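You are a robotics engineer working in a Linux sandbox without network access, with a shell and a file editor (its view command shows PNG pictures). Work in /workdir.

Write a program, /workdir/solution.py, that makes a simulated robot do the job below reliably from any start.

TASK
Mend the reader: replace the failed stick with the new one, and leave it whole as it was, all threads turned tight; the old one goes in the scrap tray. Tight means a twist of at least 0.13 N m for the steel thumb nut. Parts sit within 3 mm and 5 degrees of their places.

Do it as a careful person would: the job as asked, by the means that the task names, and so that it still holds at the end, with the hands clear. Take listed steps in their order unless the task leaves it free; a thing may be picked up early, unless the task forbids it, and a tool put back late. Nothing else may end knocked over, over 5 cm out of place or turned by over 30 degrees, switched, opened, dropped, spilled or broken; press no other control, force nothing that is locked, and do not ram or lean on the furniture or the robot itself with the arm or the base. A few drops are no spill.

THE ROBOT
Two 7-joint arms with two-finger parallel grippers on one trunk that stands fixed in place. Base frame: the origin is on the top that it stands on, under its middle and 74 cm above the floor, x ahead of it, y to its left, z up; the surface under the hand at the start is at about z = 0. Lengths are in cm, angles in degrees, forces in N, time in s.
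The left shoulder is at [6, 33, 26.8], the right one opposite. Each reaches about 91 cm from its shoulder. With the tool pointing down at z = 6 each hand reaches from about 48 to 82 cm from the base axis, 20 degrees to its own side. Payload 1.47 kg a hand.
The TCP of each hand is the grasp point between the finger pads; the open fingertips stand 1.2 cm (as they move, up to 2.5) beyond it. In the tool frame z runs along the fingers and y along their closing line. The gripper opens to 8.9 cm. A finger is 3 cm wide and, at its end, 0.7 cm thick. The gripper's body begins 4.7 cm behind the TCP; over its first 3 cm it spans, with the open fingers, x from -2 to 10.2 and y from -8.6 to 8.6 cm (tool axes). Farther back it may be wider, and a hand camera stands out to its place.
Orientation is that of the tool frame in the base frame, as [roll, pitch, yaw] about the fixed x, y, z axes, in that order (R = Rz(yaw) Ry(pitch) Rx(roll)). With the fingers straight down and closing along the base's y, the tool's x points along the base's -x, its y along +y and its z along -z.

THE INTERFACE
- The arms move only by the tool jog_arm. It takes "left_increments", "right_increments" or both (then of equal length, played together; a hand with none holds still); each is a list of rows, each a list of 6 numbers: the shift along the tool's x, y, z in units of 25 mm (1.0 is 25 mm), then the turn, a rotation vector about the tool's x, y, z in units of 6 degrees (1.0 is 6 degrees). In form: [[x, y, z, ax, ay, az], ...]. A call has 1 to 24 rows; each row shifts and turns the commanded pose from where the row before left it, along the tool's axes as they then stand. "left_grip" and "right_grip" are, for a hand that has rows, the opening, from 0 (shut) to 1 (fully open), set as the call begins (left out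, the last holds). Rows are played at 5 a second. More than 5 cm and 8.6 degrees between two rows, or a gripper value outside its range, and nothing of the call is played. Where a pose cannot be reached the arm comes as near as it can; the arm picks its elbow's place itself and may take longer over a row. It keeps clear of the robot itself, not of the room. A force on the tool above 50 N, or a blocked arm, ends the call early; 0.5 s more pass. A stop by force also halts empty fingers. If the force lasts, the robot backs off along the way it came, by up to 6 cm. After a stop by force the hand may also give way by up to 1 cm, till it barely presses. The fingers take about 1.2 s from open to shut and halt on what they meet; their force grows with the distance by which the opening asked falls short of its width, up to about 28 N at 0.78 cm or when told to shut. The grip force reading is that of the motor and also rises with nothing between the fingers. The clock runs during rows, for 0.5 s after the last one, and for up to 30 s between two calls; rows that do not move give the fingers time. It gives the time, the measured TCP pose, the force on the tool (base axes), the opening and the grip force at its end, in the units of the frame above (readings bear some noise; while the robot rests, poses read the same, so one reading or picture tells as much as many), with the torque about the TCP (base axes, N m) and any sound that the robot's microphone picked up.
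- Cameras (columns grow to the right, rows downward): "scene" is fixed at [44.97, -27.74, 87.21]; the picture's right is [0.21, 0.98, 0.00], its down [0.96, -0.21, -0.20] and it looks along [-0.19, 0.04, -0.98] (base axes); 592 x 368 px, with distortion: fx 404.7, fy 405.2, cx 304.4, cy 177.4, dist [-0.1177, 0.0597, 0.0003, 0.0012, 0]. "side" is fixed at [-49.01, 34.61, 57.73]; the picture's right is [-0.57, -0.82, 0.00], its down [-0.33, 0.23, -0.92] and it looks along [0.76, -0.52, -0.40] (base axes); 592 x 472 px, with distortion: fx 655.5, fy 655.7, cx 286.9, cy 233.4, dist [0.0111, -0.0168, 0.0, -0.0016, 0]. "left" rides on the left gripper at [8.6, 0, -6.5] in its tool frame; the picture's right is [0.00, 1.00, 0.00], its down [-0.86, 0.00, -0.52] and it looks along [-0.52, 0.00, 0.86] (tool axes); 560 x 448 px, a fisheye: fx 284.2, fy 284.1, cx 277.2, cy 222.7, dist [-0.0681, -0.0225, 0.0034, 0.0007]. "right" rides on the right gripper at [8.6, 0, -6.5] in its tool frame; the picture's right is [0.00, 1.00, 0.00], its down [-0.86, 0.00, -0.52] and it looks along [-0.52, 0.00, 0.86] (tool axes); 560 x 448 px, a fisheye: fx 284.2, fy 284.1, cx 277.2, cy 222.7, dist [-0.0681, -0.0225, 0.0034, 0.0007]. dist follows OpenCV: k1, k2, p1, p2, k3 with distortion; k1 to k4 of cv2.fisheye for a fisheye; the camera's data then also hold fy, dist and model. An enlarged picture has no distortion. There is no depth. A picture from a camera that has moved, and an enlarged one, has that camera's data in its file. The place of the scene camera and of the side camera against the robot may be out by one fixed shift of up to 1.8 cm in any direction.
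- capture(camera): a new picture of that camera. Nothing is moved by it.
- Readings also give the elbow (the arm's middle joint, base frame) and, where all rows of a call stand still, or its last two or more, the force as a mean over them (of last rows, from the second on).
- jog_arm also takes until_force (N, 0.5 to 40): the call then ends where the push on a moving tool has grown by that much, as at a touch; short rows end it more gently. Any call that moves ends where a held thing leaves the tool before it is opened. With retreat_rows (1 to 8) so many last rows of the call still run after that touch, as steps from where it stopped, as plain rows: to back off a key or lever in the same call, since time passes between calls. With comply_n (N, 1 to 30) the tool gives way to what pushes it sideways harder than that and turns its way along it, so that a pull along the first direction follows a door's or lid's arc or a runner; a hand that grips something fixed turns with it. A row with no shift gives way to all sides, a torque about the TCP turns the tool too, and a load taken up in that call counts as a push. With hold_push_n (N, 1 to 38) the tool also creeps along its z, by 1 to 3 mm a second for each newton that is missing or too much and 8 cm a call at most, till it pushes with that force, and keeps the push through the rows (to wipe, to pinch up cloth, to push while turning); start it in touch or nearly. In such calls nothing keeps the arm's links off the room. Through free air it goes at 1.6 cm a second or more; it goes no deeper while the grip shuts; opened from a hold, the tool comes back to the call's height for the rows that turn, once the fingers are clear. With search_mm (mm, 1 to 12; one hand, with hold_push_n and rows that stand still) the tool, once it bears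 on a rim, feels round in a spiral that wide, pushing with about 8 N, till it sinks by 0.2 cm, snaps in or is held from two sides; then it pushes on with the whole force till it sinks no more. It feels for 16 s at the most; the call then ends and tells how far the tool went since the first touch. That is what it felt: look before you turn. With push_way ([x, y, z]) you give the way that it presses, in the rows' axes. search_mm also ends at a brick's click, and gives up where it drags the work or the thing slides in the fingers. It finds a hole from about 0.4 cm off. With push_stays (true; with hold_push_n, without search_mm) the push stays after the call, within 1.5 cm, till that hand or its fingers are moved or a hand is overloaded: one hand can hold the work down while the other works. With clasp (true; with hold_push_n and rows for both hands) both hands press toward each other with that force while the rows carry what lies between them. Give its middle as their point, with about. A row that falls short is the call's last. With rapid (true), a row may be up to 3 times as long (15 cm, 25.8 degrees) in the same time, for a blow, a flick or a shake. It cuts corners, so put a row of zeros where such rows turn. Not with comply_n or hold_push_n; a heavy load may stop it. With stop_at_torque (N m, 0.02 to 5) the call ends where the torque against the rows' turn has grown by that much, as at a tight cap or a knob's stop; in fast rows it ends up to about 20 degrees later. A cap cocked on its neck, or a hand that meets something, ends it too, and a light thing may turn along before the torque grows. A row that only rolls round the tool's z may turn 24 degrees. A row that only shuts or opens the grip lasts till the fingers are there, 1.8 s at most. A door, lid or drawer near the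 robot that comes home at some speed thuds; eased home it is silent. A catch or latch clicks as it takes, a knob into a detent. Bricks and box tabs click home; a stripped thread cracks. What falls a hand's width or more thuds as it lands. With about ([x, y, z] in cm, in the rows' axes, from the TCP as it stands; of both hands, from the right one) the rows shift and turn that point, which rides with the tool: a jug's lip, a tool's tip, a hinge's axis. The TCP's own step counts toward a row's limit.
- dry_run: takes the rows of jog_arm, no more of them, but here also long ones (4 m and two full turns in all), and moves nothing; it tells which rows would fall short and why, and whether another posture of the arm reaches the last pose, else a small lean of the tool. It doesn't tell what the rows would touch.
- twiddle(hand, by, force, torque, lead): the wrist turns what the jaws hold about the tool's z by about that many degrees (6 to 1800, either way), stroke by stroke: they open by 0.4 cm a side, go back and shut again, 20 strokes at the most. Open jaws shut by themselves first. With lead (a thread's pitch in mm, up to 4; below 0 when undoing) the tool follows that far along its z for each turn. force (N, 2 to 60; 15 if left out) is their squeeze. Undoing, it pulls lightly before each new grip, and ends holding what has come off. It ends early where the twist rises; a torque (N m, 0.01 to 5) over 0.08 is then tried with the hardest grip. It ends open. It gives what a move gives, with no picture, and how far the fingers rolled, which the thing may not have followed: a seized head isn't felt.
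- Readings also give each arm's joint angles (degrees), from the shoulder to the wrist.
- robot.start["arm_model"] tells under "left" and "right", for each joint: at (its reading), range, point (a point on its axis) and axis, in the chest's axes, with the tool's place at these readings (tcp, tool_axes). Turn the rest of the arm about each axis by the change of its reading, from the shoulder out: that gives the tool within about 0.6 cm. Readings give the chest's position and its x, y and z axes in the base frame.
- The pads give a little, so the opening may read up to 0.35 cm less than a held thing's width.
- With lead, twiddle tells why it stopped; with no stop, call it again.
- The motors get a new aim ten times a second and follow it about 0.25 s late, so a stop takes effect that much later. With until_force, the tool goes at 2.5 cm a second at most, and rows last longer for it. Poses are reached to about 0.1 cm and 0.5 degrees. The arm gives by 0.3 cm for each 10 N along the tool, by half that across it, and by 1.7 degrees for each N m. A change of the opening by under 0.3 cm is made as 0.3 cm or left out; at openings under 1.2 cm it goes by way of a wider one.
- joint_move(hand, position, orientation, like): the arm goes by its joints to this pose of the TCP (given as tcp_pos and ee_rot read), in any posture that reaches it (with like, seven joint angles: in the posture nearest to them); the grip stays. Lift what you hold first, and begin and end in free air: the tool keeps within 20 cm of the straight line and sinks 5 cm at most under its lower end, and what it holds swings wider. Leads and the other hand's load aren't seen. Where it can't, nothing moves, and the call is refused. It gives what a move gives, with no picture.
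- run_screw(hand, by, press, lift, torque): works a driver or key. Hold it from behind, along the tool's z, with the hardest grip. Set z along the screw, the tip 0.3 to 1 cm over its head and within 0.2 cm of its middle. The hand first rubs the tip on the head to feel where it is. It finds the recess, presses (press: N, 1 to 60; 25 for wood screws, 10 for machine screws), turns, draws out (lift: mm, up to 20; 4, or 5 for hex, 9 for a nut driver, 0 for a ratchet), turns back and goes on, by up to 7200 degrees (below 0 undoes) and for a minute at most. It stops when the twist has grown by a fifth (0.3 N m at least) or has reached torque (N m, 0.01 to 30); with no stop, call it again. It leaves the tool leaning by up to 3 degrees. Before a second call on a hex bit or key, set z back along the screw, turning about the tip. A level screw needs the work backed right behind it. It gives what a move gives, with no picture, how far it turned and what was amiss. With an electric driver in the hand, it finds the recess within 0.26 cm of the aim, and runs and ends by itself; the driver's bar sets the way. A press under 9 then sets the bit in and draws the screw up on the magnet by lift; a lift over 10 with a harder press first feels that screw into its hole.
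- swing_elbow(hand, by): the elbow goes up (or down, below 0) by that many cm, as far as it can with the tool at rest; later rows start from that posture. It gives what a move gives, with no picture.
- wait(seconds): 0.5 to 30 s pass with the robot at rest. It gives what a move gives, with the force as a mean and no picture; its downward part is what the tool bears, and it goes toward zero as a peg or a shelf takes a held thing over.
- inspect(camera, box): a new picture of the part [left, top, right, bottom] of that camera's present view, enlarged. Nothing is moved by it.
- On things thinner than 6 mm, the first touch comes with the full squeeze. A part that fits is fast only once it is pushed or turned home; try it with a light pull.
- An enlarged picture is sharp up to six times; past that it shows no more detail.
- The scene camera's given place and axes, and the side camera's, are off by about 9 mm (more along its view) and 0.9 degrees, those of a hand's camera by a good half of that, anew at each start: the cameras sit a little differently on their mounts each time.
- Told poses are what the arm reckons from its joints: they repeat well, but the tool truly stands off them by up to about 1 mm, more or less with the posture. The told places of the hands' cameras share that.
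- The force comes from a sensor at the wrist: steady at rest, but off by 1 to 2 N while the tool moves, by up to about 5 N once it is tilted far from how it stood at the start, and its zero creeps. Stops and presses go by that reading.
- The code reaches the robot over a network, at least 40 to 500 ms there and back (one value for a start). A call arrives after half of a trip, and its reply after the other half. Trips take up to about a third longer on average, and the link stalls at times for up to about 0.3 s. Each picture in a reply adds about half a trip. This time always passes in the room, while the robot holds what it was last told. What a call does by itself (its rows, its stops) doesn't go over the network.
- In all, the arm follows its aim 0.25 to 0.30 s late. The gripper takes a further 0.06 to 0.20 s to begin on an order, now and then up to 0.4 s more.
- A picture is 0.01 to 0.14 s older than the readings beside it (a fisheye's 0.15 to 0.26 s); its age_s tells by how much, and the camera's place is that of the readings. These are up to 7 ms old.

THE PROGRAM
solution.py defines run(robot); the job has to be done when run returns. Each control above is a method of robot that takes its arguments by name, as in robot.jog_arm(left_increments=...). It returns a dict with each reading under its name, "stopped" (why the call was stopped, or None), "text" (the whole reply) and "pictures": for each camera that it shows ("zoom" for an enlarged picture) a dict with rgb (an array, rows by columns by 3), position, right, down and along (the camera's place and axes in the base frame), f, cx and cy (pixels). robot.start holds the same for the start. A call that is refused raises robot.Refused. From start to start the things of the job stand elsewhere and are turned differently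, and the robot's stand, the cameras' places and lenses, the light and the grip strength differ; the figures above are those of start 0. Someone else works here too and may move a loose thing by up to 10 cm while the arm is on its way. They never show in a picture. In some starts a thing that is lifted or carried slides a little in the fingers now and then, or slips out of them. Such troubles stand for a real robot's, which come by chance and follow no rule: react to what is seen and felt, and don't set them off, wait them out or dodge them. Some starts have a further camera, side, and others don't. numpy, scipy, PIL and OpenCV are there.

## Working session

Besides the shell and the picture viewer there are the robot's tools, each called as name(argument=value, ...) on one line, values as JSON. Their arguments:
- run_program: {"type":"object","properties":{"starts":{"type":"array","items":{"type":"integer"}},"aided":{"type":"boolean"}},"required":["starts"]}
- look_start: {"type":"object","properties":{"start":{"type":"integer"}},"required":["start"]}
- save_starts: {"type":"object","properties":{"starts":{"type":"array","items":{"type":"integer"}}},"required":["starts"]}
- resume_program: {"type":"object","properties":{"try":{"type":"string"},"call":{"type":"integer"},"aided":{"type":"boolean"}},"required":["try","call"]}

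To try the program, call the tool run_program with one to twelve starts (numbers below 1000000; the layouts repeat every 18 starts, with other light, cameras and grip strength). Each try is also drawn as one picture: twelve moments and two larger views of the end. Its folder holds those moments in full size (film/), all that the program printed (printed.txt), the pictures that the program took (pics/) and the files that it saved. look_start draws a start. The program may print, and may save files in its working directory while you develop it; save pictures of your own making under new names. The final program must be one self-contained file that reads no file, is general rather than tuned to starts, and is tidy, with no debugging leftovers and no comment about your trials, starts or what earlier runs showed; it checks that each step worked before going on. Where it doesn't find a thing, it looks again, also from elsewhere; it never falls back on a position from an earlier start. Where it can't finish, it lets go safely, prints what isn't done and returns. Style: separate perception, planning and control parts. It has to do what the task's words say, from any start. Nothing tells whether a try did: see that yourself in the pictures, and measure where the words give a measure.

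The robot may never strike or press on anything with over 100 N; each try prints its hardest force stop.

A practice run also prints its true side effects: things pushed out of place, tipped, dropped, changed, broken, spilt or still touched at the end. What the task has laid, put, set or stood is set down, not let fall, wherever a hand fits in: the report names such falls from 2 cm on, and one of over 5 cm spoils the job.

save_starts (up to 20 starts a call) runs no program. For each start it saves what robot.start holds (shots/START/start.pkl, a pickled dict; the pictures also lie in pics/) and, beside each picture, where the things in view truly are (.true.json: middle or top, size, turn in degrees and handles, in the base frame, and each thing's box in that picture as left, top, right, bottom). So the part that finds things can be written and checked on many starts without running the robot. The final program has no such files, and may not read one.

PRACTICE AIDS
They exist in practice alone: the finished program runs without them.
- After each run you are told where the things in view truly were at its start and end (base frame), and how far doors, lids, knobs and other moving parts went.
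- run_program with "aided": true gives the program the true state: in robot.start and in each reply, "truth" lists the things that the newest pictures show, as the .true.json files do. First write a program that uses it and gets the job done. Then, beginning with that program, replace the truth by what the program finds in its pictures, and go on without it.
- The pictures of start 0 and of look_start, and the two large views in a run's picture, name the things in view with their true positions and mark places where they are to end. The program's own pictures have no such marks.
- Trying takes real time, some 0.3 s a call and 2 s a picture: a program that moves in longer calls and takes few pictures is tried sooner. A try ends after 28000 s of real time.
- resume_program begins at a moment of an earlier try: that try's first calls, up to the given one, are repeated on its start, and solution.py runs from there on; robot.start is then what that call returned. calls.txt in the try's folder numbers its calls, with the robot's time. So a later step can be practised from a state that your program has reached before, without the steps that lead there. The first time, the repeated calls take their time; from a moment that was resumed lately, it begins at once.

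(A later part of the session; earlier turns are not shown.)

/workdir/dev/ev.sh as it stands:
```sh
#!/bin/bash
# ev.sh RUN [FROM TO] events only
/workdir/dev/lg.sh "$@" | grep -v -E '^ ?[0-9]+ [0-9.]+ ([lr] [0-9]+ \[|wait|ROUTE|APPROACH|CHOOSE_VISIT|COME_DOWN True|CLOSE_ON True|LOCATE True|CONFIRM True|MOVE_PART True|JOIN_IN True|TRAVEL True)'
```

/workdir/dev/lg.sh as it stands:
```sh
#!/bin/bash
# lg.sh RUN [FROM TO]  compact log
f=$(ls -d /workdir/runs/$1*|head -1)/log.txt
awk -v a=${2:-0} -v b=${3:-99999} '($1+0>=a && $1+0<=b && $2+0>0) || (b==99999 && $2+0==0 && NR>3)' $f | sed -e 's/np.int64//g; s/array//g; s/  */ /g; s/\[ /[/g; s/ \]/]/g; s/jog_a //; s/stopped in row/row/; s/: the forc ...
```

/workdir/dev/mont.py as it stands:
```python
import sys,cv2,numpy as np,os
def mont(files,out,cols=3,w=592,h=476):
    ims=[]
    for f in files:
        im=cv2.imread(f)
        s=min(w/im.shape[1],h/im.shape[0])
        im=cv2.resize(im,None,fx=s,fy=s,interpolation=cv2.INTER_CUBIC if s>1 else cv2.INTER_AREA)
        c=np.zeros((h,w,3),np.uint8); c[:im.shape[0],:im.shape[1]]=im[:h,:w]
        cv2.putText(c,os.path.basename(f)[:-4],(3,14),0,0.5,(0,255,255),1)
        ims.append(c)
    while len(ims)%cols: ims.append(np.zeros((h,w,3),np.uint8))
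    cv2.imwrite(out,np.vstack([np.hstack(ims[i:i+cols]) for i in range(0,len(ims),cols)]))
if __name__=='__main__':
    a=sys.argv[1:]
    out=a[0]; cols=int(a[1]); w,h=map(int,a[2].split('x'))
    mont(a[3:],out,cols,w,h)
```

View /workdir/runs/050_start133/film.png

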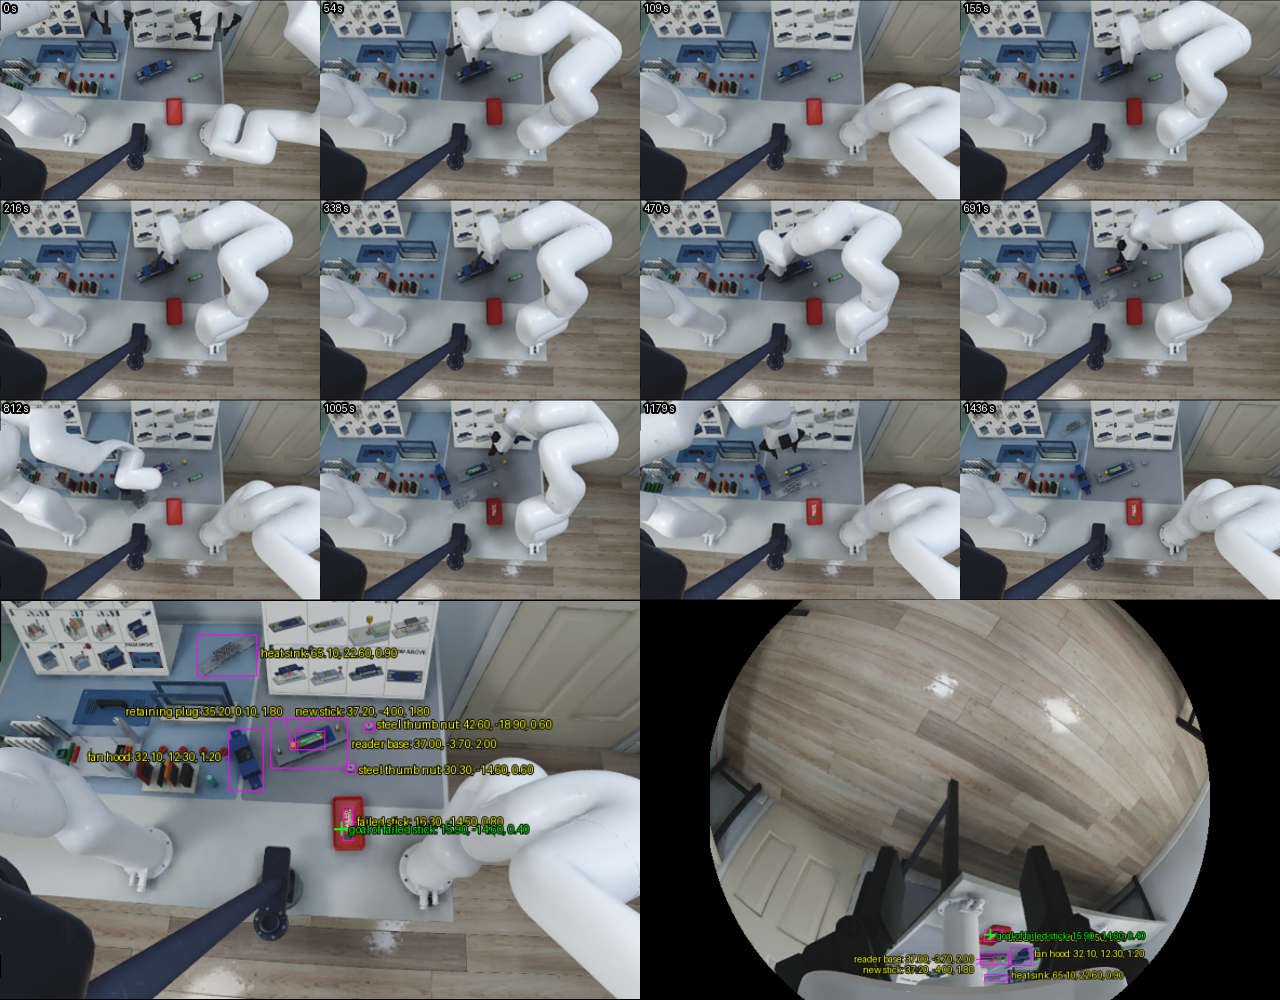

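```bash
cd /workdir && dev/lg.sh 050_start133 436 447 | cut -c1-420; sed -n '441,442p' runs/050_start133/calls.txt | cut -c1-500
```

```text
 436 865.4 l 7 [-0.05 -0.02 -8.05 0 0.12 0.19] -> [27.02, 0.95, 10.41] [149.2, 0.3, 116.3] F [0.4, -0.3, -0.3] T [0.08, 0.01, 0.03] w 0.0 q [14 -1 57 143 -40 50 -143] 
 436 865.4 ROUTE ('left', ([-39.05, 59.01, 34.]), 'top 34.0 cost 37.5')
 436 865.4 APPROACH (([-149., 0., -1., 98., 0., 81., 0]), '0.0')
 436 865.4 ROUTE ('left', ([27.02, 0.95, 34.]), 'top 34.0 cost 19.7')
 437 869.5 l 24 [-0.05 5.16 -9.48 8.42 46.56 -94.01] -> [27.09, 0.86, 18.63] [153.6, 0.3, 169.2] F [0.5, -0.5, -0.5] T [0.11, 0.05, 0.03] w 0.0 q [13 6 54 119 -19 81 -116] 
 438 870.5 l 24 [-0.02 1.75 -5.75 9.9 34.5 -114.77] -> [27.09, 0.86, 18.63] [153.6, 0.3, 169.6] F [0.6, -0.4, -0.4] T [0.1, 0.07, 0.03] w 0.0 q [13 6 54 119 -19 81 -116] 
 439 871.5 l 24 [-0.01 0.69 -5.97 10.11 13.49 -119.06] -> [27.09, 0.86, 18.62] [153.6, 0.3, 169.6] F [0.5, -0.5, -0.4] T [0.11, 0.05, 0.02] w 0.0 q [13 6 54 119 -19 81 -116] 
 440 873.5 l 6 [0 0.01 -0.75 1.28 0.2 -15.] -> [27.02, 0.59, 19.37] [155.7, 6.3, -176.5] F [0.4, -0.4, -0.4] T [0.09, 0.04, 0.02] w 0.0 
 441 876.5 joint l 1 [0 0 0 0 0 0] -> [18.1, 34.16, 19.51] [82.2, 21.1, -56.3] F [0.2, -0.9, 0.5] T [0.02, -0.06, -0.11] w 0.05 q [-29 21 1 135 10 120 -64] STOP stopped (left hand): the force on the tool passed its limit at 144 N 
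 441 876.5 APPROACH (([2., -27., 43., 117., 18., 85., 156.]), '0.1')
 442 881.9 joint l 1 [0 0 0 0 0 0] -> [27.02, 0.94, 33.97] [180.0, 0.1, 116.3] F [0.4, -0.2, -0.3] T [0.05, 0.06, -0.01] w 0.0 q [1 -28 43 117 19 85 156] 
 443 887.5 joint l 1 [0 0 0 0 0 0] -> [-35.61, 56.97, 33.97] [180.0, 0.1, 150.1] F [0.3, -0.5, -0.2] T [0.09, 0.04, -0.01] w 0.0 q [-139 0 -11 98 0 82 0] 
 443 887.5 ROUTE ('left', ([-39.05, 59.01, 34.]), 'top 34.0 cost 0.0')
 444 889.8 l 7 [4. 0.02 -0.01 0 0.03 0.03] -> [-39.04, 59.03, 33.99] [180.0, 0.0, 150.1] F [0.4, -0.4, -0.1] T [0.09, 0.05, -0.01] w 0.0 
 444 889.8 TRAVEL True
 445 889.8 RATE reader right 0.78 [37.03 -3.71 -0.04] yaw -63.5 moved [0 -0.02 -0.04 0.11 -0.09 0] ERR [0.03 -0.01 -0.09] yaw -0.5 tilt 0
 445 889.8 LOCATE True
 446 889.8 REFIT old stick on reader True rating 0.95 moved [-0.36 -0.06 0 0 -0.15 0.02] ERR [-0.07 0.06 -0.03] yaw -0.5 tilt 90
 447 889.8 RATE reader right 0.95 [37.03 -3.69 -0.04] yaw -63.5 moved [-0.01 0 -0.04 0.01 0 -0.01] ERR [0.03 0.01 -0.09] yaw -0.5 tilt 0
 447 889.8 LOCATE True
 447 889.8 ===== 9 put the old stick in the tray
 447 889.8 CHOOSE_VISIT ('left', (0))
 447 889.8 ROUTE ('right', ([-39.05, -58.99, 34.]), 'top 34.0 cost 8.3')
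 447 889.8 APPROACH (([-150., 0., -0., 98., 0., 81., 0]), '0.0')
 447 889.8 ROUTE ('right', ([38.08, -5.89, 34.]), 'top 34.0 cost 0.0')
441 876.5 s joint_move
442 881.9 s joint_move
```

```bash
cd /workdir && dev/lg.sh 050_start133 592 609 | cut -c1-230; python3 dev/mont.py dev/m.png 3 520x420 runs/050_start133/o_0599.jpg runs/050_start133/o_0605.jpg runs/050_start133/o_0637.jpg runs/050_start133/o_0645.jpg runs/050_start133/o_0653.jpg runs/050_start133/o_0670.jpg
```

```text
 592 1199.7 FALLEN heat sink 3 0.93 [27.97 -3.14 -0.03] yaw 119.9 lean 0.4 ERR [-0.03 0.06 -0.08] yaw -0.1 tilt 0
 592 1199.7 LOCATE True cpu 1.7
 593 1203.8 r 6 [0.02 -0.01 2.13 -0.1 -0.07 -0.01] force=6 -> [28.0, -3.1, 5.03] [179.7, -0.1, -60.1] F [0.9, -0.1, -0.3] T [0.02, 0.18, -0.02] w 6.0 
 594 1206.2 r 8 [0 0 2.4 -0.01 -0.01 -0.01] force=5 -> [28.0, -3.13, 2.66] [179.7, -0.1, -60.1] F [0.8, -0.2, 0.1] T [0.04, 0.17, -0.01] w 6.0 
 594 1206.2 COME_DOWN True
 595 1207.8 r 1 [0 0 0 0 0 0] grip=3.4 -> [27.97, -3.1, 2.58] [179.8, -0.1, -60.1] F [-0.1, -0.7, 1.9] T [-0.01, 0.08, -0.02] w 4.37 
 595 1207.8 CLOSE_ON True
 596 1210.6 r 10 [-0.02 0.01 -2.16 0.09 0.02 0.02] force=9 -> [27.99, -3.13, 4.77] [179.8, -0.1, -60.1] F [0.6, 0.0, -1.2] T [0.02, 0.12, -0.02] w 4.37 
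 596 1210.6 ROUTE ('right', ([17. , 12.26, 5.61]), 'top 7.5 cost 0.0')
 596 1210.6 APPROACH (([78., -3., -2., 101., -0., 81., -10]), '0.0')
 597 1216.5 r 24 [-7.5 -6.75 -2.73 0.24 0.17 -85.37] -> [22.76, 6.17, 7.5] [179.9, 0.1, 25.2] F [1.3, -0.4, -1.7] T [0.06, 0.22, -0.02] w 4.37 q [52 7 14 137 -3 36 44] 
 598 1220.9 r 18 [1.5 -7.96 1.87 0.14 0.02 -60.98] -> [16.98, 12.24, 5.59] [-179.9, -0.1, 86.2] F [0.9, -0.1, -1.4] T [0.03, 0.17, -0.01] w 4.37 q [58 16 18 129 -8 36 -4] 
 598 1220.9 TRAVEL True
 599 1220.9 REFIT heat sink on right True rating 0.87 moved [-0.02 0 -0.32 -0.01 -2.59 -0.01] ERR [-0.02 0.03 0.21] yaw 0.2 tilt 0
 600 1222.7 r 2 [-0.14 0 0.02 -0.07 2.59 -0.04] -> [16.98, 12.13, 5.57] [179.8, -2.5, 86.4] F [1.1, 0.1, -1.4] T [-0.01, 0.2, -0.02] w 4.37 
 601 1225.0 r 7 [-0.1 0 2.15 0.06 0.04 0.04] force=5 -> [16.95, 12.07, 3.59] [179.9, -2.9, 86.4] F [0.8, 0.0, -0.9] T [-0.02, 0.16, -0.01] w 4.37 STOP row 7 (right hand) touch
 602 1226.3 wait ([-0.1, -0.5, 0.0], [0.11, -0.03, -0.02]) ([0.7, 0.0, -1.3], [0.01, 0.15, -0.02]) 
 602 1226.3 SET_DOWN False
 603 1227.7 r 3 [0.13 0 -2.5 0 0 0] -> [17.02, 12.07, 6.1] [179.9, -2.9, 86.4] F [0.6, 0.0, -1.5] T [0.01, 0.12, -0.02] w 4.37 
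 603 1227.7 MOVE_PART False cpu 5.5
 603 1227.7 ROUTE ('right', ([26.09, -4.37, 5.93]), 'top 6.4 cost 0.0')
 603 1227.7 APPROACH (([50., -25., 4., 123., 2., 82., -63.]), '0.0')
 604 1232.3 r 17 [-17.13 6.03 -0.65 1.53 -0.25 -29.83] -> [26.1, -4.42, 5.92] [-179.9, -2.3, 116.3] F [0.7, -0.3, -1.1] T [0.05, 0.15, -0.02] w 4.37 q [40 -4 15 154 6 29 -67] 
 604 1232.3 TRAVEL True
 605 1232.3 REFIT heat sink on right True rating 0.92 moved [0 0.01 -0.03 0 -0.09 0.01] ERR [0.03 0.04 0.21] yaw 0.3 tilt 2
 606 1235.3 r 8 [-0.1 -0.01 2.46 -0.04 0.19 0.02] force=5 -> [26.09, -4.35, 3.53] [179.9, -2.6, 116.2] F [0.5, 0.1, -0.5] T [-0.08, 0.12, -0.03] w 4.37 
 607 1236.8 r 15 [-0.07 -0.01 1.32 0.03 0.04 -0.02] force=3.5 -> [26.11, -4.37, 3.51] [179.9, -2.5, 116.3] F [0.3, -0.1, 0.8] T [-0.14, 0.05, -0.05] w 4.37 STOP row 4 (right hand) touch
 608 1238.1 wait ([0.1, -0.3, 0.0], [0.08, 0.0, -0.02]) ([0.8, 0.1, 0.3], [-0.13, 0.14, -0.02]) 
 608 1238.1 SET_DOWN False
 609 1239.5 r 3 [0.11 0 -2.5 0 0 0] -> [26.05, -4.36, 6.0] [179.9, -2.7, 116.3] F [1.1, -0.4, -1.4] T [0.07, 0.18, -0.02] w 4.37 
 609 1239.5 MOVE_PART False
 609 1239.5 ROUTE ('right', ([44.03, -23.89, 5.96]), 'top 7.8 cost 0.0')
 609 1239.5 APPROACH (([14., -17., -1., 116., -0., 81., -88.]), '0.0')
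```

View /workdir/dev/m.png

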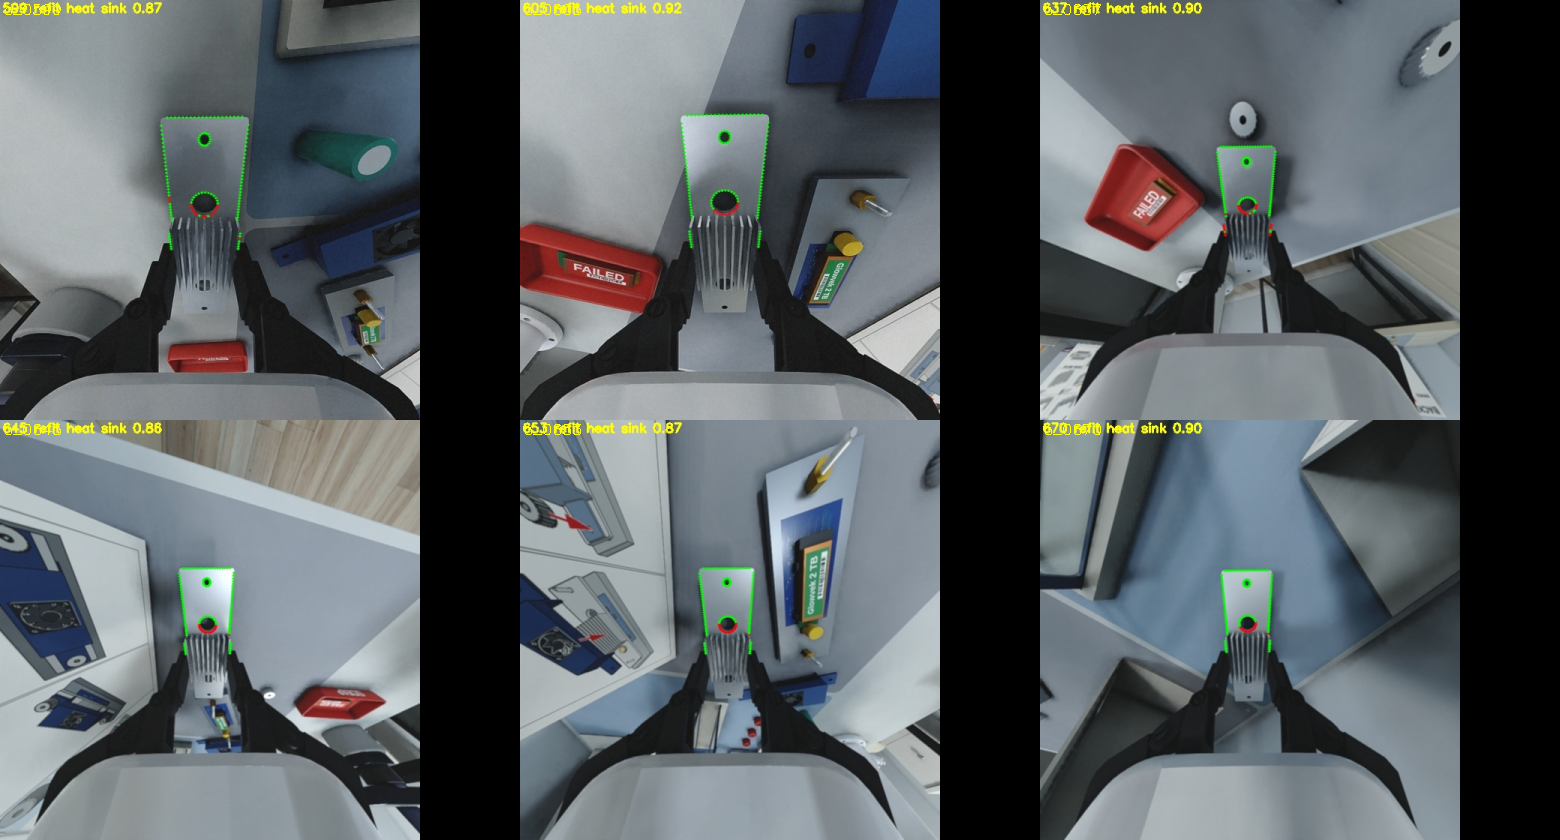

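```bash
cd /workdir && dev/ev.sh 050_start146 343 409 | grep -v "joint " | cut -c1-200; ls runs/050_start146/o_039[5-9]* runs/050_start146/o_040*; python3 dev/mont.py dev/m.png 3 520x420 runs/050_start146/o_0346.jpg runs/050_start146/o_0397.jpg runs/050_start146/o_0398.jpg runs/050_start146/o_0399.jpg runs/050_start146/o_0405.jpg runs/050_start146/o_0409.jpg
```

```text
 343 596.5 REFIT heat sink on None True rating 0.99 moved [0.02 -0.02 -0.01 0 0.01 -0.05] ERR [-0.01 0.04 -0.06] yaw 0.0 tilt 0
 343 596.5 ===== 5 look into the reader
 345 599.7 RATE reader left 0.91 [29.47 -1.38 0.02] yaw -131.0 moved [-0.01 0 0.02 -0.1 0.02 180] ERR [0.06 0.02 -0.03] yaw 0.0 tilt 0
 345 599.7 LOCATE MOVED
 346 599.7 RATE reader left 0.91 [29.48 -1.39 0.02] yaw -131.0 moved [0 0.01 0.02 0.02 0.05 0] ERR [0.07 0.01 -0.03] yaw 0.0 tilt 0
 346 599.7 ===== 6 pull the plug
 346 599.7 CHOOSE_PAIR ('left', 160, 5) cpu 3.7
 349 610.0 RATE reader left 0.79 [29.47 -1.39 0] yaw -131.0 moved [0.01 -0.01 0 -0.08 -0.03 0.02] ERR [0.07 0.01 -0.05] yaw 0.0 tilt 0
 354 623.5 RATE reader right 0.88 [29.4 -1.42 0] yaw -131.0 moved [0.06 -0.03 0 0.08 -0.09 -0.07] ERR [0 -0.01 -0.05] yaw -0.0 tilt 0
 365 640.0 BEAR (True, [('left', ([1.3, 4.2, 36.3])), ('right', ([0.6, -0.5, -0.5]))])
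 366 640.0 RATE reader right 0.95 [29.41 -1.43 0] yaw -131.0 moved [0 0.01 0 0.03 -0.09 0.02] ERR [0.01 -0.03 -0.05] yaw -0.0 tilt 0
 374 652.1 URGE (True, [('left', ([1.2, 3.9, 36.1])), ('right', ([0.6, 0.3, 0.8]))])
 381 670.7 ===== 7 put the plug aside
 383 676.4 RATE first nut right 0.98 [34.84 -10.92 0] yaw -10.9 moved [-0.05 -0.07 0 0 0 0] ERR [0.04 -0.02 -0.05] yaw 88.1 tilt 0
 384 676.4 REFIT plug on right True rating 0.71 moved [0.03 0.01 0.05 -0.01 -1.59 0] ERR [0.05 -0.11 0.06] yaw -1.0 tilt 9
 390 688.6 THREAD_ON True
 392 691.2 SLIDE_ON False
 395 694.0 REFIT plug on first nut True rating 0.98 moved [0.36 0.05 0 0.02 0.01 0] ERR [0 -0.05 0.02] yaw 6.1 tilt 0
 395 694.0 ===== 8 draw the old stick from its socket
 397 696.8 RATE reader right 0.94 [29.42 -1.46 0] yaw -131.1 moved [0.02 0.03 0 -0.09 -0.02 -0.07] ERR [0.02 -0.06 -0.05] yaw -0.1 tilt 0
 398 696.8 RATE reader right 0.76 [29.42 -1.45 0] yaw -131.1 moved [-0.01 -0.01 0 -0.06 0 0] ERR [0.02 -0.05 -0.05] yaw -0.1 tilt 0
 399 696.8 REFIT old stick on reader False rating 0.14 moved [-0.1 -0.01 0 -0.06 -0.01 0.14] ERR [0.25 0.31 0] yaw 0.1 tilt 90
 399 696.8 PRINT Trouble: the old stick is not in the bay; beginning the step again.
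 401 703.1 ===== 8 draw the old stick from its socket
 403 705.6 RATE reader right 0.77 [29.43 -1.48 -0.01] yaw -131.1 moved [0.02 0.03 -0.01 -0.04 -0.03 0.01] ERR [0.03 -0.08 -0.06] yaw -0.1 tilt 0
 404 705.6 RATE reader right 0.76 [29.42 -1.47 -0.02] yaw -131.1 moved [0 -0.01 -0.02 -0.03 -0.04 0] ERR [0.02 -0.07 -0.07] yaw -0.1 tilt 0
 405 705.6 REFIT old stick on reader False rating 0.15 moved [-0.1 -0.01 -0.01 0.02 -0.01 0.18] ERR [0.26 0.28 -0.02] yaw 0.1 tilt 90
 405 705.6 PRINT Trouble: the old stick is not in the bay; beginning the step again.
 406 707.8 ===== 8 draw the old stick from its socket
 407 707.8 RATE reader right 0.73 [29.42 -1.48 -0.01] yaw -131.1 moved [0 0 -0.01 -0.03 -0.04 0] ERR [0.03 -0.08 -0.06] yaw -0.1 tilt 0
 408 707.8 RATE reader right 0.75 [29.42 -1.47 -0.01] yaw -131.1 moved [0 0 -0.01 -0.03 -0.03 0] ERR [0.02 -0.07 -0.06] yaw -0.1 tilt 0
 409 707.8 REFIT old stick on reader False rating 0.14 moved [-0.1 -0.01 0 0.01 0 0.18] ERR [0.26 0.28 -0.01] yaw 0.1 tilt 90
 409 707.8 PRINT Could not draw the old stick from its socket: the old stick is not in the bay.
 409 707.8 Traceback (most recent call last):
runs/050_start146/o_0395.jpg
runs/050_start146/o_0397.jpg
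runs/050_start146/o_0398.jpg
runs/050_start146/o_0399.jpg
runs/050_start146/o_0403.jpg
runs/050_start146/o_0404.jpg
runs/050_start146/o_0405.jpg
runs/050_start146/o_0407.jpg
runs/050_start146/o_0408.jpg
runs/050_start146/o_0409.jpg
```

View /workdir/dev/m.png

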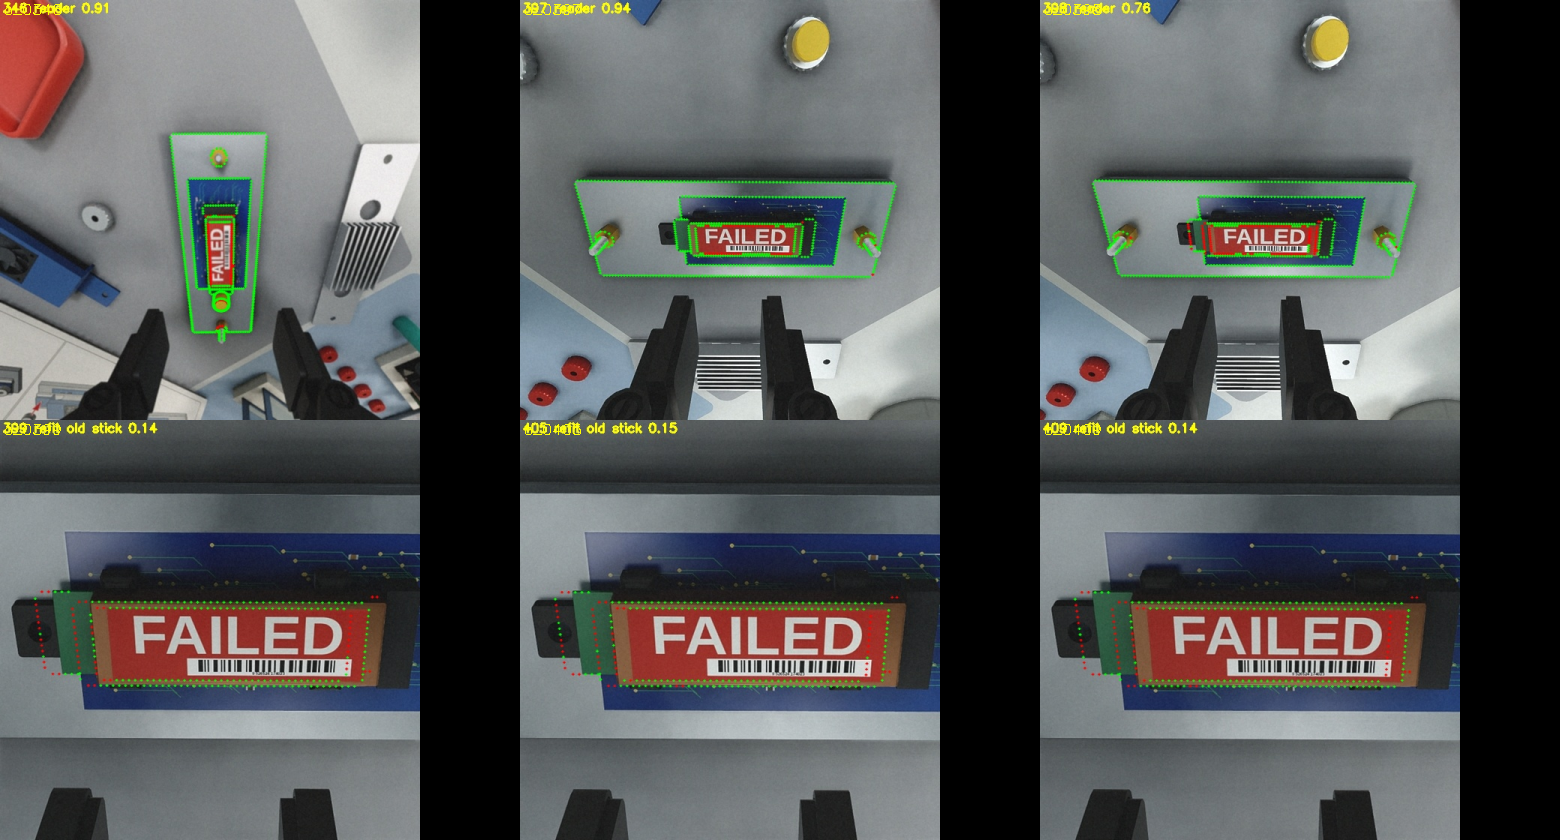

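```bash
cd /workdir && cat dev/views.py | head -60; cat src/20_vision.py | sed -n 1,250p
```

```text
exec(open('/workdir/dev/offline.py').read())
def load(path):
    d=pickle.load(open(path,'rb')); pic=dict(d['lens']); pic['rgb']=cv2.imdecode(d['png'],1)
    v=View(pic,d['pose'],[Solid(*s) for s in d['screens']],d['tool']); W=World(); W.places.update(d['places'])
    return d,v,W
# ======================================================================================
# Perception
# ======================================================================================

def camera_pose(picture):
    pose = np.eye(4)
    axes = np.column_stack([picture["right"], picture["down"], picture["along"]])
    pose[:3, :3] = Rotation.from_matrix(axes).as_matrix()
    pose[:3, 3] = picture["position"]
    return pose


class View:
    """A picture, the camera that took it and the bodies that may stand in its way."""

    def __init__(self, picture, pose, screens=(), tool=None):
        self.lens = {key: value for key, value in picture.items() if key != "rgb"}
        self.rgb = np.ascontiguousarray(picture["rgb"])
        self.pose, self.screens, self.tool = pose, list(screens), tool
        self.size = np.array(self.rgb.shape[1::-1])
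        self.smooth = cv2.GaussianBlur(self.rgb.astype(np.float32), (0, 0), 1.0)

    @property
    def eye(self):
        return self.pose[:3, 3]

    def project(self, points):
        return project(self.lens, self.pose, points)

    def scale(self, point):
        """Pixels for each cm at this point."""
        return self.lens["f"] / np.linalg.norm(point - self.eye)

    def sees(self, points, solids=(), border=3):
        pixels = self.project(points)
        seen = ((pixels > border) & (pixels < self.size - 1 - border)).all(1)
        seen &= unit(points - self.eye) @ self.pose[:3, 2] > 0.45
        for solid in itertools.chain(solids, self.screens):
            seen[seen] = ~solid.hides(points[seen], self.eye)
        return seen

    def colours(self, pixels):
        """The smoothed colours at an array of pixels of shape (rows, columns, 2)."""
        return cv2.remap(self.smooth, pixels.astype(np.float32), None, cv2.INTER_LINEAR,
                         borderMode=cv2.BORDER_REPLICATE)


def project(lens, pose, points):
    local = (points - pose[:3, 3]) @ pose[:3, :3]
    xy = local[..., :2] / np.maximum(local[..., 2:], 1e-3)
    model, k = lens.get("model"), lens.get("dist")
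    if model == "fisheye":
        radius = np.maximum(np.linalg.norm(xy, axis=-1, keepdims=True), 1e-9)
        angle = np.arctan(radius)
        xy = xy / radius * angle * np.polyval([k[3], k[2], k[1], k[0], 1], angle ** 2)
    elif k is not None:
        x, y = xy[..., 0], xy[..., 1]
        square = np.minimum(x * x + y * y, 4.0)
        gain = np.polyval([k[4], k[1], k[0], 1], square)
        xy = np.stack([x * gain + 2 * k[2] * x * y + k[3] * (square + 2 * x * x),
                       y * gain + k[2] * (square + 2 * y * y) + 2 * k[3] * x * y], -1)
    return xy * [lens["f"], lens.get("fy", lens["f"])] + [lens["cx"], lens["cy"]]


class Camera:
    """Takes whole or enlarged pictures with one of the robot's cameras.

    doubt: how far its told place may be off along its view, as long as it is not calibrated.
    """

    def __init__(self, robot, name, doubt):
        picture = robot.start["pictures"][name]
        self.robot, self.name, self.doubt = robot, name, doubt
        self.first = View(picture, camera_pose(picture))

    def view(self, pose, screens, points=None, tool=None):
        """A view from this pose, enlarged to the points if there are any."""
        if points is None:
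            return View(self.robot.capture(camera=self.name)["pictures"][self.name], pose, screens, tool)
        size = self.first.size
        pixels = np.clip(project(self.first.lens, pose, points), 0, size)
        low, high = pixels.min(0), pixels.max(0)
        half = np.minimum(max((high - low)[0] / 2, (high - low)[1] / 1.6, 45) * np.array([1, 0.8]), size / 2 - 1)
        middle = np.clip((low + high) / 2, half, size - half)
        box = [int(value) for value in (*(middle - half), *(middle + half))]
        return View(self.robot.inspect(camera=self.name, box=box)["pictures"]["zoom"], pose, screens, tool)


class Outline:
    """The edge points of a shape that one view shows, and the picture's contrast across them."""

    PITCH = 0.5     # pixels between the samples across an edge

    def __init__(self, view, shape, pose, reach, others=()):
        points, tangents, weights = shape.edges_for(carry(inverse(pose), view.eye))
        world = carry(pose, points)
        solids = [solid.moved(pose) for solid in shape.solids] + list(others)
        seen = view.sees(world, solids)
        self.view, self.points, self.weights = view, points[seen], weights[seen]
        self.share = weights[seen].sum() / weights.sum()
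        self.pixels = view.project(world[seen])
        along = unit(view.project(world[seen] + 0.01 * tangents[seen] @ pose[:3, :3].T) - self.pixels)
        self.normals = np.c_[-along[:, 1], along[:, 0]]
        self.half = int(np.ceil((reach + 3) / self.PITCH))
        self.offsets = np.arange(-self.half, self.half + 1) * self.PITCH
        self.contrast = np.zeros((len(self.points), len(self.offsets)), np.float32)
        if len(self.points):
            across = self.pixels[:, None] + self.offsets[None, :, None] * self.normals[:, None]
            colours = np.mean([view.colours(across + step * along[:, None]) for step in (-2, 0, 2)], 0)
            slope = np.gradient(colours, self.PITCH, axis=1)
            self.contrast = np.linalg.norm(slope, axis=2) / np.sqrt(3)

    def offsets_at(self, pose, camera=None):
        """How far each point lies across its edge, in pixels, for another pose or camera."""
        camera = self.view.pose if camera is None else camera
        pixels = project(self.view.lens, camera, carry(pose, self.points))
        return ((pixels - self.pixels) * self.normals).sum(1)

    def rates(self, pose):
        """The change of those offsets with each of the pose's six steps."""
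        here = self.offsets_at(pose)
        return np.column_stack([(self.offsets_at(nudge(pose, 0.01 * axis)) - here) / 0.01
                                for axis in np.eye(6)])

    def ridges(self, width):
        """Near 1 on an edge of the picture, falling off within that many pixels."""
        strength = self.contrast / (self.contrast + 3.0) * self.peaks()
        span = int(2 * width / self.PITCH) + 1
        spread = np.zeros_like(strength)
        padded = np.pad(strength, ((0, 0), (span, span)))
        for k in range(-span, span + 1):
            fade = np.exp(-0.5 * (k * self.PITCH / width) ** 2)
            spread = np.maximum(spread, fade * padded[:, span + k:span + k + strength.shape[1]])
        return spread

    def peaks(self):
        c = self.contrast
        found = np.zeros(c.shape, bool)
        found[:, 1:-1] = (c[:, 1:-1] >= c[:, :-2]) & (c[:, 1:-1] > c[:, 2:]) & (c[:, 1:-1] > 1.2)
        return found

    def nearest_edges(self, offsets, width):
        """For each point the offset of the likeliest edge near it, and that edge's strength."""
        c, rows = self.contrast, np.arange(len(self.contrast))
        merit = np.sqrt(c) * self.peaks() * np.exp(-0.5 * ((self.offsets - offsets[:, None]) / width) ** 2)
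        best = np.clip(merit.argmax(1), 1, c.shape[1] - 2)
        before, peak, after = c[rows, best - 1], c[rows, best], c[rows, best + 1]
        fine = 0.5 * (before - after) / np.minimum(before - 2 * peak + after, -1e-6)
        strength = np.where(merit[rows, best] > 0.02, peak / (peak + 3.0), 0)
        return self.offsets[best] + np.clip(fine, -1, 1) * self.PITCH, strength

    def match(self, pose):
        """The share of the points that lie on edges; a match of parallel edges alone counts for little."""
        offsets, tolerance = self.offsets_at(pose), max(1.2, 0.045 * self.view.scale(place_of(pose)))
        edges, strength = self.nearest_edges(offsets, tolerance)
        hits = (np.abs(edges - offsets) < tolerance) & (strength > 0.35)
        found, total = ((self.normals.T * weights) @ self.normals for weights in (self.weights * hits, self.weights))
        return (np.linalg.det(found + 0.5 * np.eye(2)) / np.linalg.det(total + np.eye(2))) ** 0.5


class Fit:
    """A shape's pose, the share of its edges that was in view and the share of those found."""

    def __init__(self, pose, seen=0.0, found=0.0):
        self.pose, self.seen, self.found = pose, seen, found


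def outlines_near(views, shape, pose, reach, others=()):
    """The outlines in those views that show enough of the shape, for poses up to so many cm off."""
    outlines = [Outline(view, shape, pose, 5 + 1.3 * reach * view.scale(place_of(pose)), others) for view in views]
    return [outline for outline in outlines if len(outline.points) >= 8]


def edge_scores(outlines, pose, steps, coarseness):
    """How many points each step from the pose puts on edges, blurred by that share of the steps' spread."""
    scores = np.zeros(len(steps))
    for outline in outlines:
        offsets = outline.rates(pose).astype(np.float32) @ steps.T.astype(np.float32)
        ridges = outline.ridges(max(coarseness * offsets.std(), 1.0)) * outline.weights[:, None]
        index = np.rint(offsets / outline.PITCH).astype(np.int32) + outline.half
        scores += np.take_along_axis(ridges, np.clip(index, 0, 2 * outline.half), 1).sum(0)
    return scores


def best_on_grid(outlines, pose, spans):
    """The pose within the spans of its six steps that puts the most points on edges."""
    count = 17 if np.count_nonzero(spans) <= 3 else 11
    steps = np.array(list(itertools.product(*[np.linspace(-span, span, count) if span else [0.0] for span in spans])))
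    return nudge(pose, steps[edge_scores(outlines, pose, steps, 1.6 / (count - 1)).argmax()])


def robust_weights(misses, strength, width):
    return strength / (1 + (misses / (0.5 * width)) ** 2) ** 2


def fit_shape(views, shape, guess, spans, slack=(0, 0, 0, 0, 0, 0), others=()):
    """Finds a shape near a guess.

    spans: how far to search along the guess's six steps (four of them at most).
    slack: how far the remaining steps are likely to be off.
    """
    pose, spans = guess, np.array(spans, float)
    for lengths in (spans, spans / 3, spans / 9, 0 * spans):
        reach = np.hypot(np.linalg.norm(lengths[:3]), np.radians(max(lengths[3:])) * shape.radius)
        outlines = outlines_near(views, shape, pose, reach, others)
        if not outlines:
            return Fit(guess)
        if lengths.any():
            pose = best_on_grid(outlines, pose, lengths)
    prior = 1 / np.maximum(np.maximum(spans, slack), 1e-5) ** 2
    for width in (3.0, 2.5, 2.0, 1.5, 1.5, 1.2):
        normal, pull = np.diag(prior), -prior * between(guess, pose)
        for outline in outlines:
            offsets, rates = outline.offsets_at(pose), outline.rates(pose)
            edges, strength = outline.nearest_edges(offsets, width)
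            weights = 0.3 * outline.weights * robust_weights(edges - offsets, strength, width)
            normal = normal + rates.T @ (rates * weights[:, None])
            pull = pull + rates.T @ (weights * (edges - offsets))
        pose = nudge(pose, np.linalg.solve(normal, pull))
    return Fit(pose, max(outline.share for outline in outlines), min(outline.match(pose) for outline in outlines))


def fit_mount(views, shape, poses, mount):
    """A hand camera's pose on its tool, from views of one shape at rest.

    poses: the shape's pose as each view alone gives it with the mount as it stands.
    """
    matches = []
    for view, pose in zip(views, poses):
        outline = Outline(view, shape, pose, 4)
        edges, strength = outline.nearest_edges(np.zeros(len(outline.points)), 1.5)
        matches.append((outline, edges, outline.weights * robust_weights(edges, strength, 1.5)))
    start = flat(*np.mean([place_of(pose)[:2] for pose in poses], 0), 0, yaw_of(poses[0]))

    def unpack(x):
        return nudge(mount, x[:6]), nudge(start, [x[6], x[7], 0, *x[8:]])

    def misses(x):
        camera, pose = unpack(x)
        return np.concatenate([np.sqrt(weights) * (outline.offsets_at(pose, outline.view.tool @ camera) - edges)
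                               for outline, edges, weights in matches])

    x = np.zeros(11)
    for _ in range(5):
        here = misses(x)
        rates = np.column_stack([(misses(x + 0.01 * axis) - here) / 0.01 for axis in np.eye(11)])
        x = x - np.linalg.solve(rates.T @ rates + np.eye(11), rates.T @ here + x)
    return (*unpack(x), np.sqrt(np.mean(misses(x) ** 2)))
```

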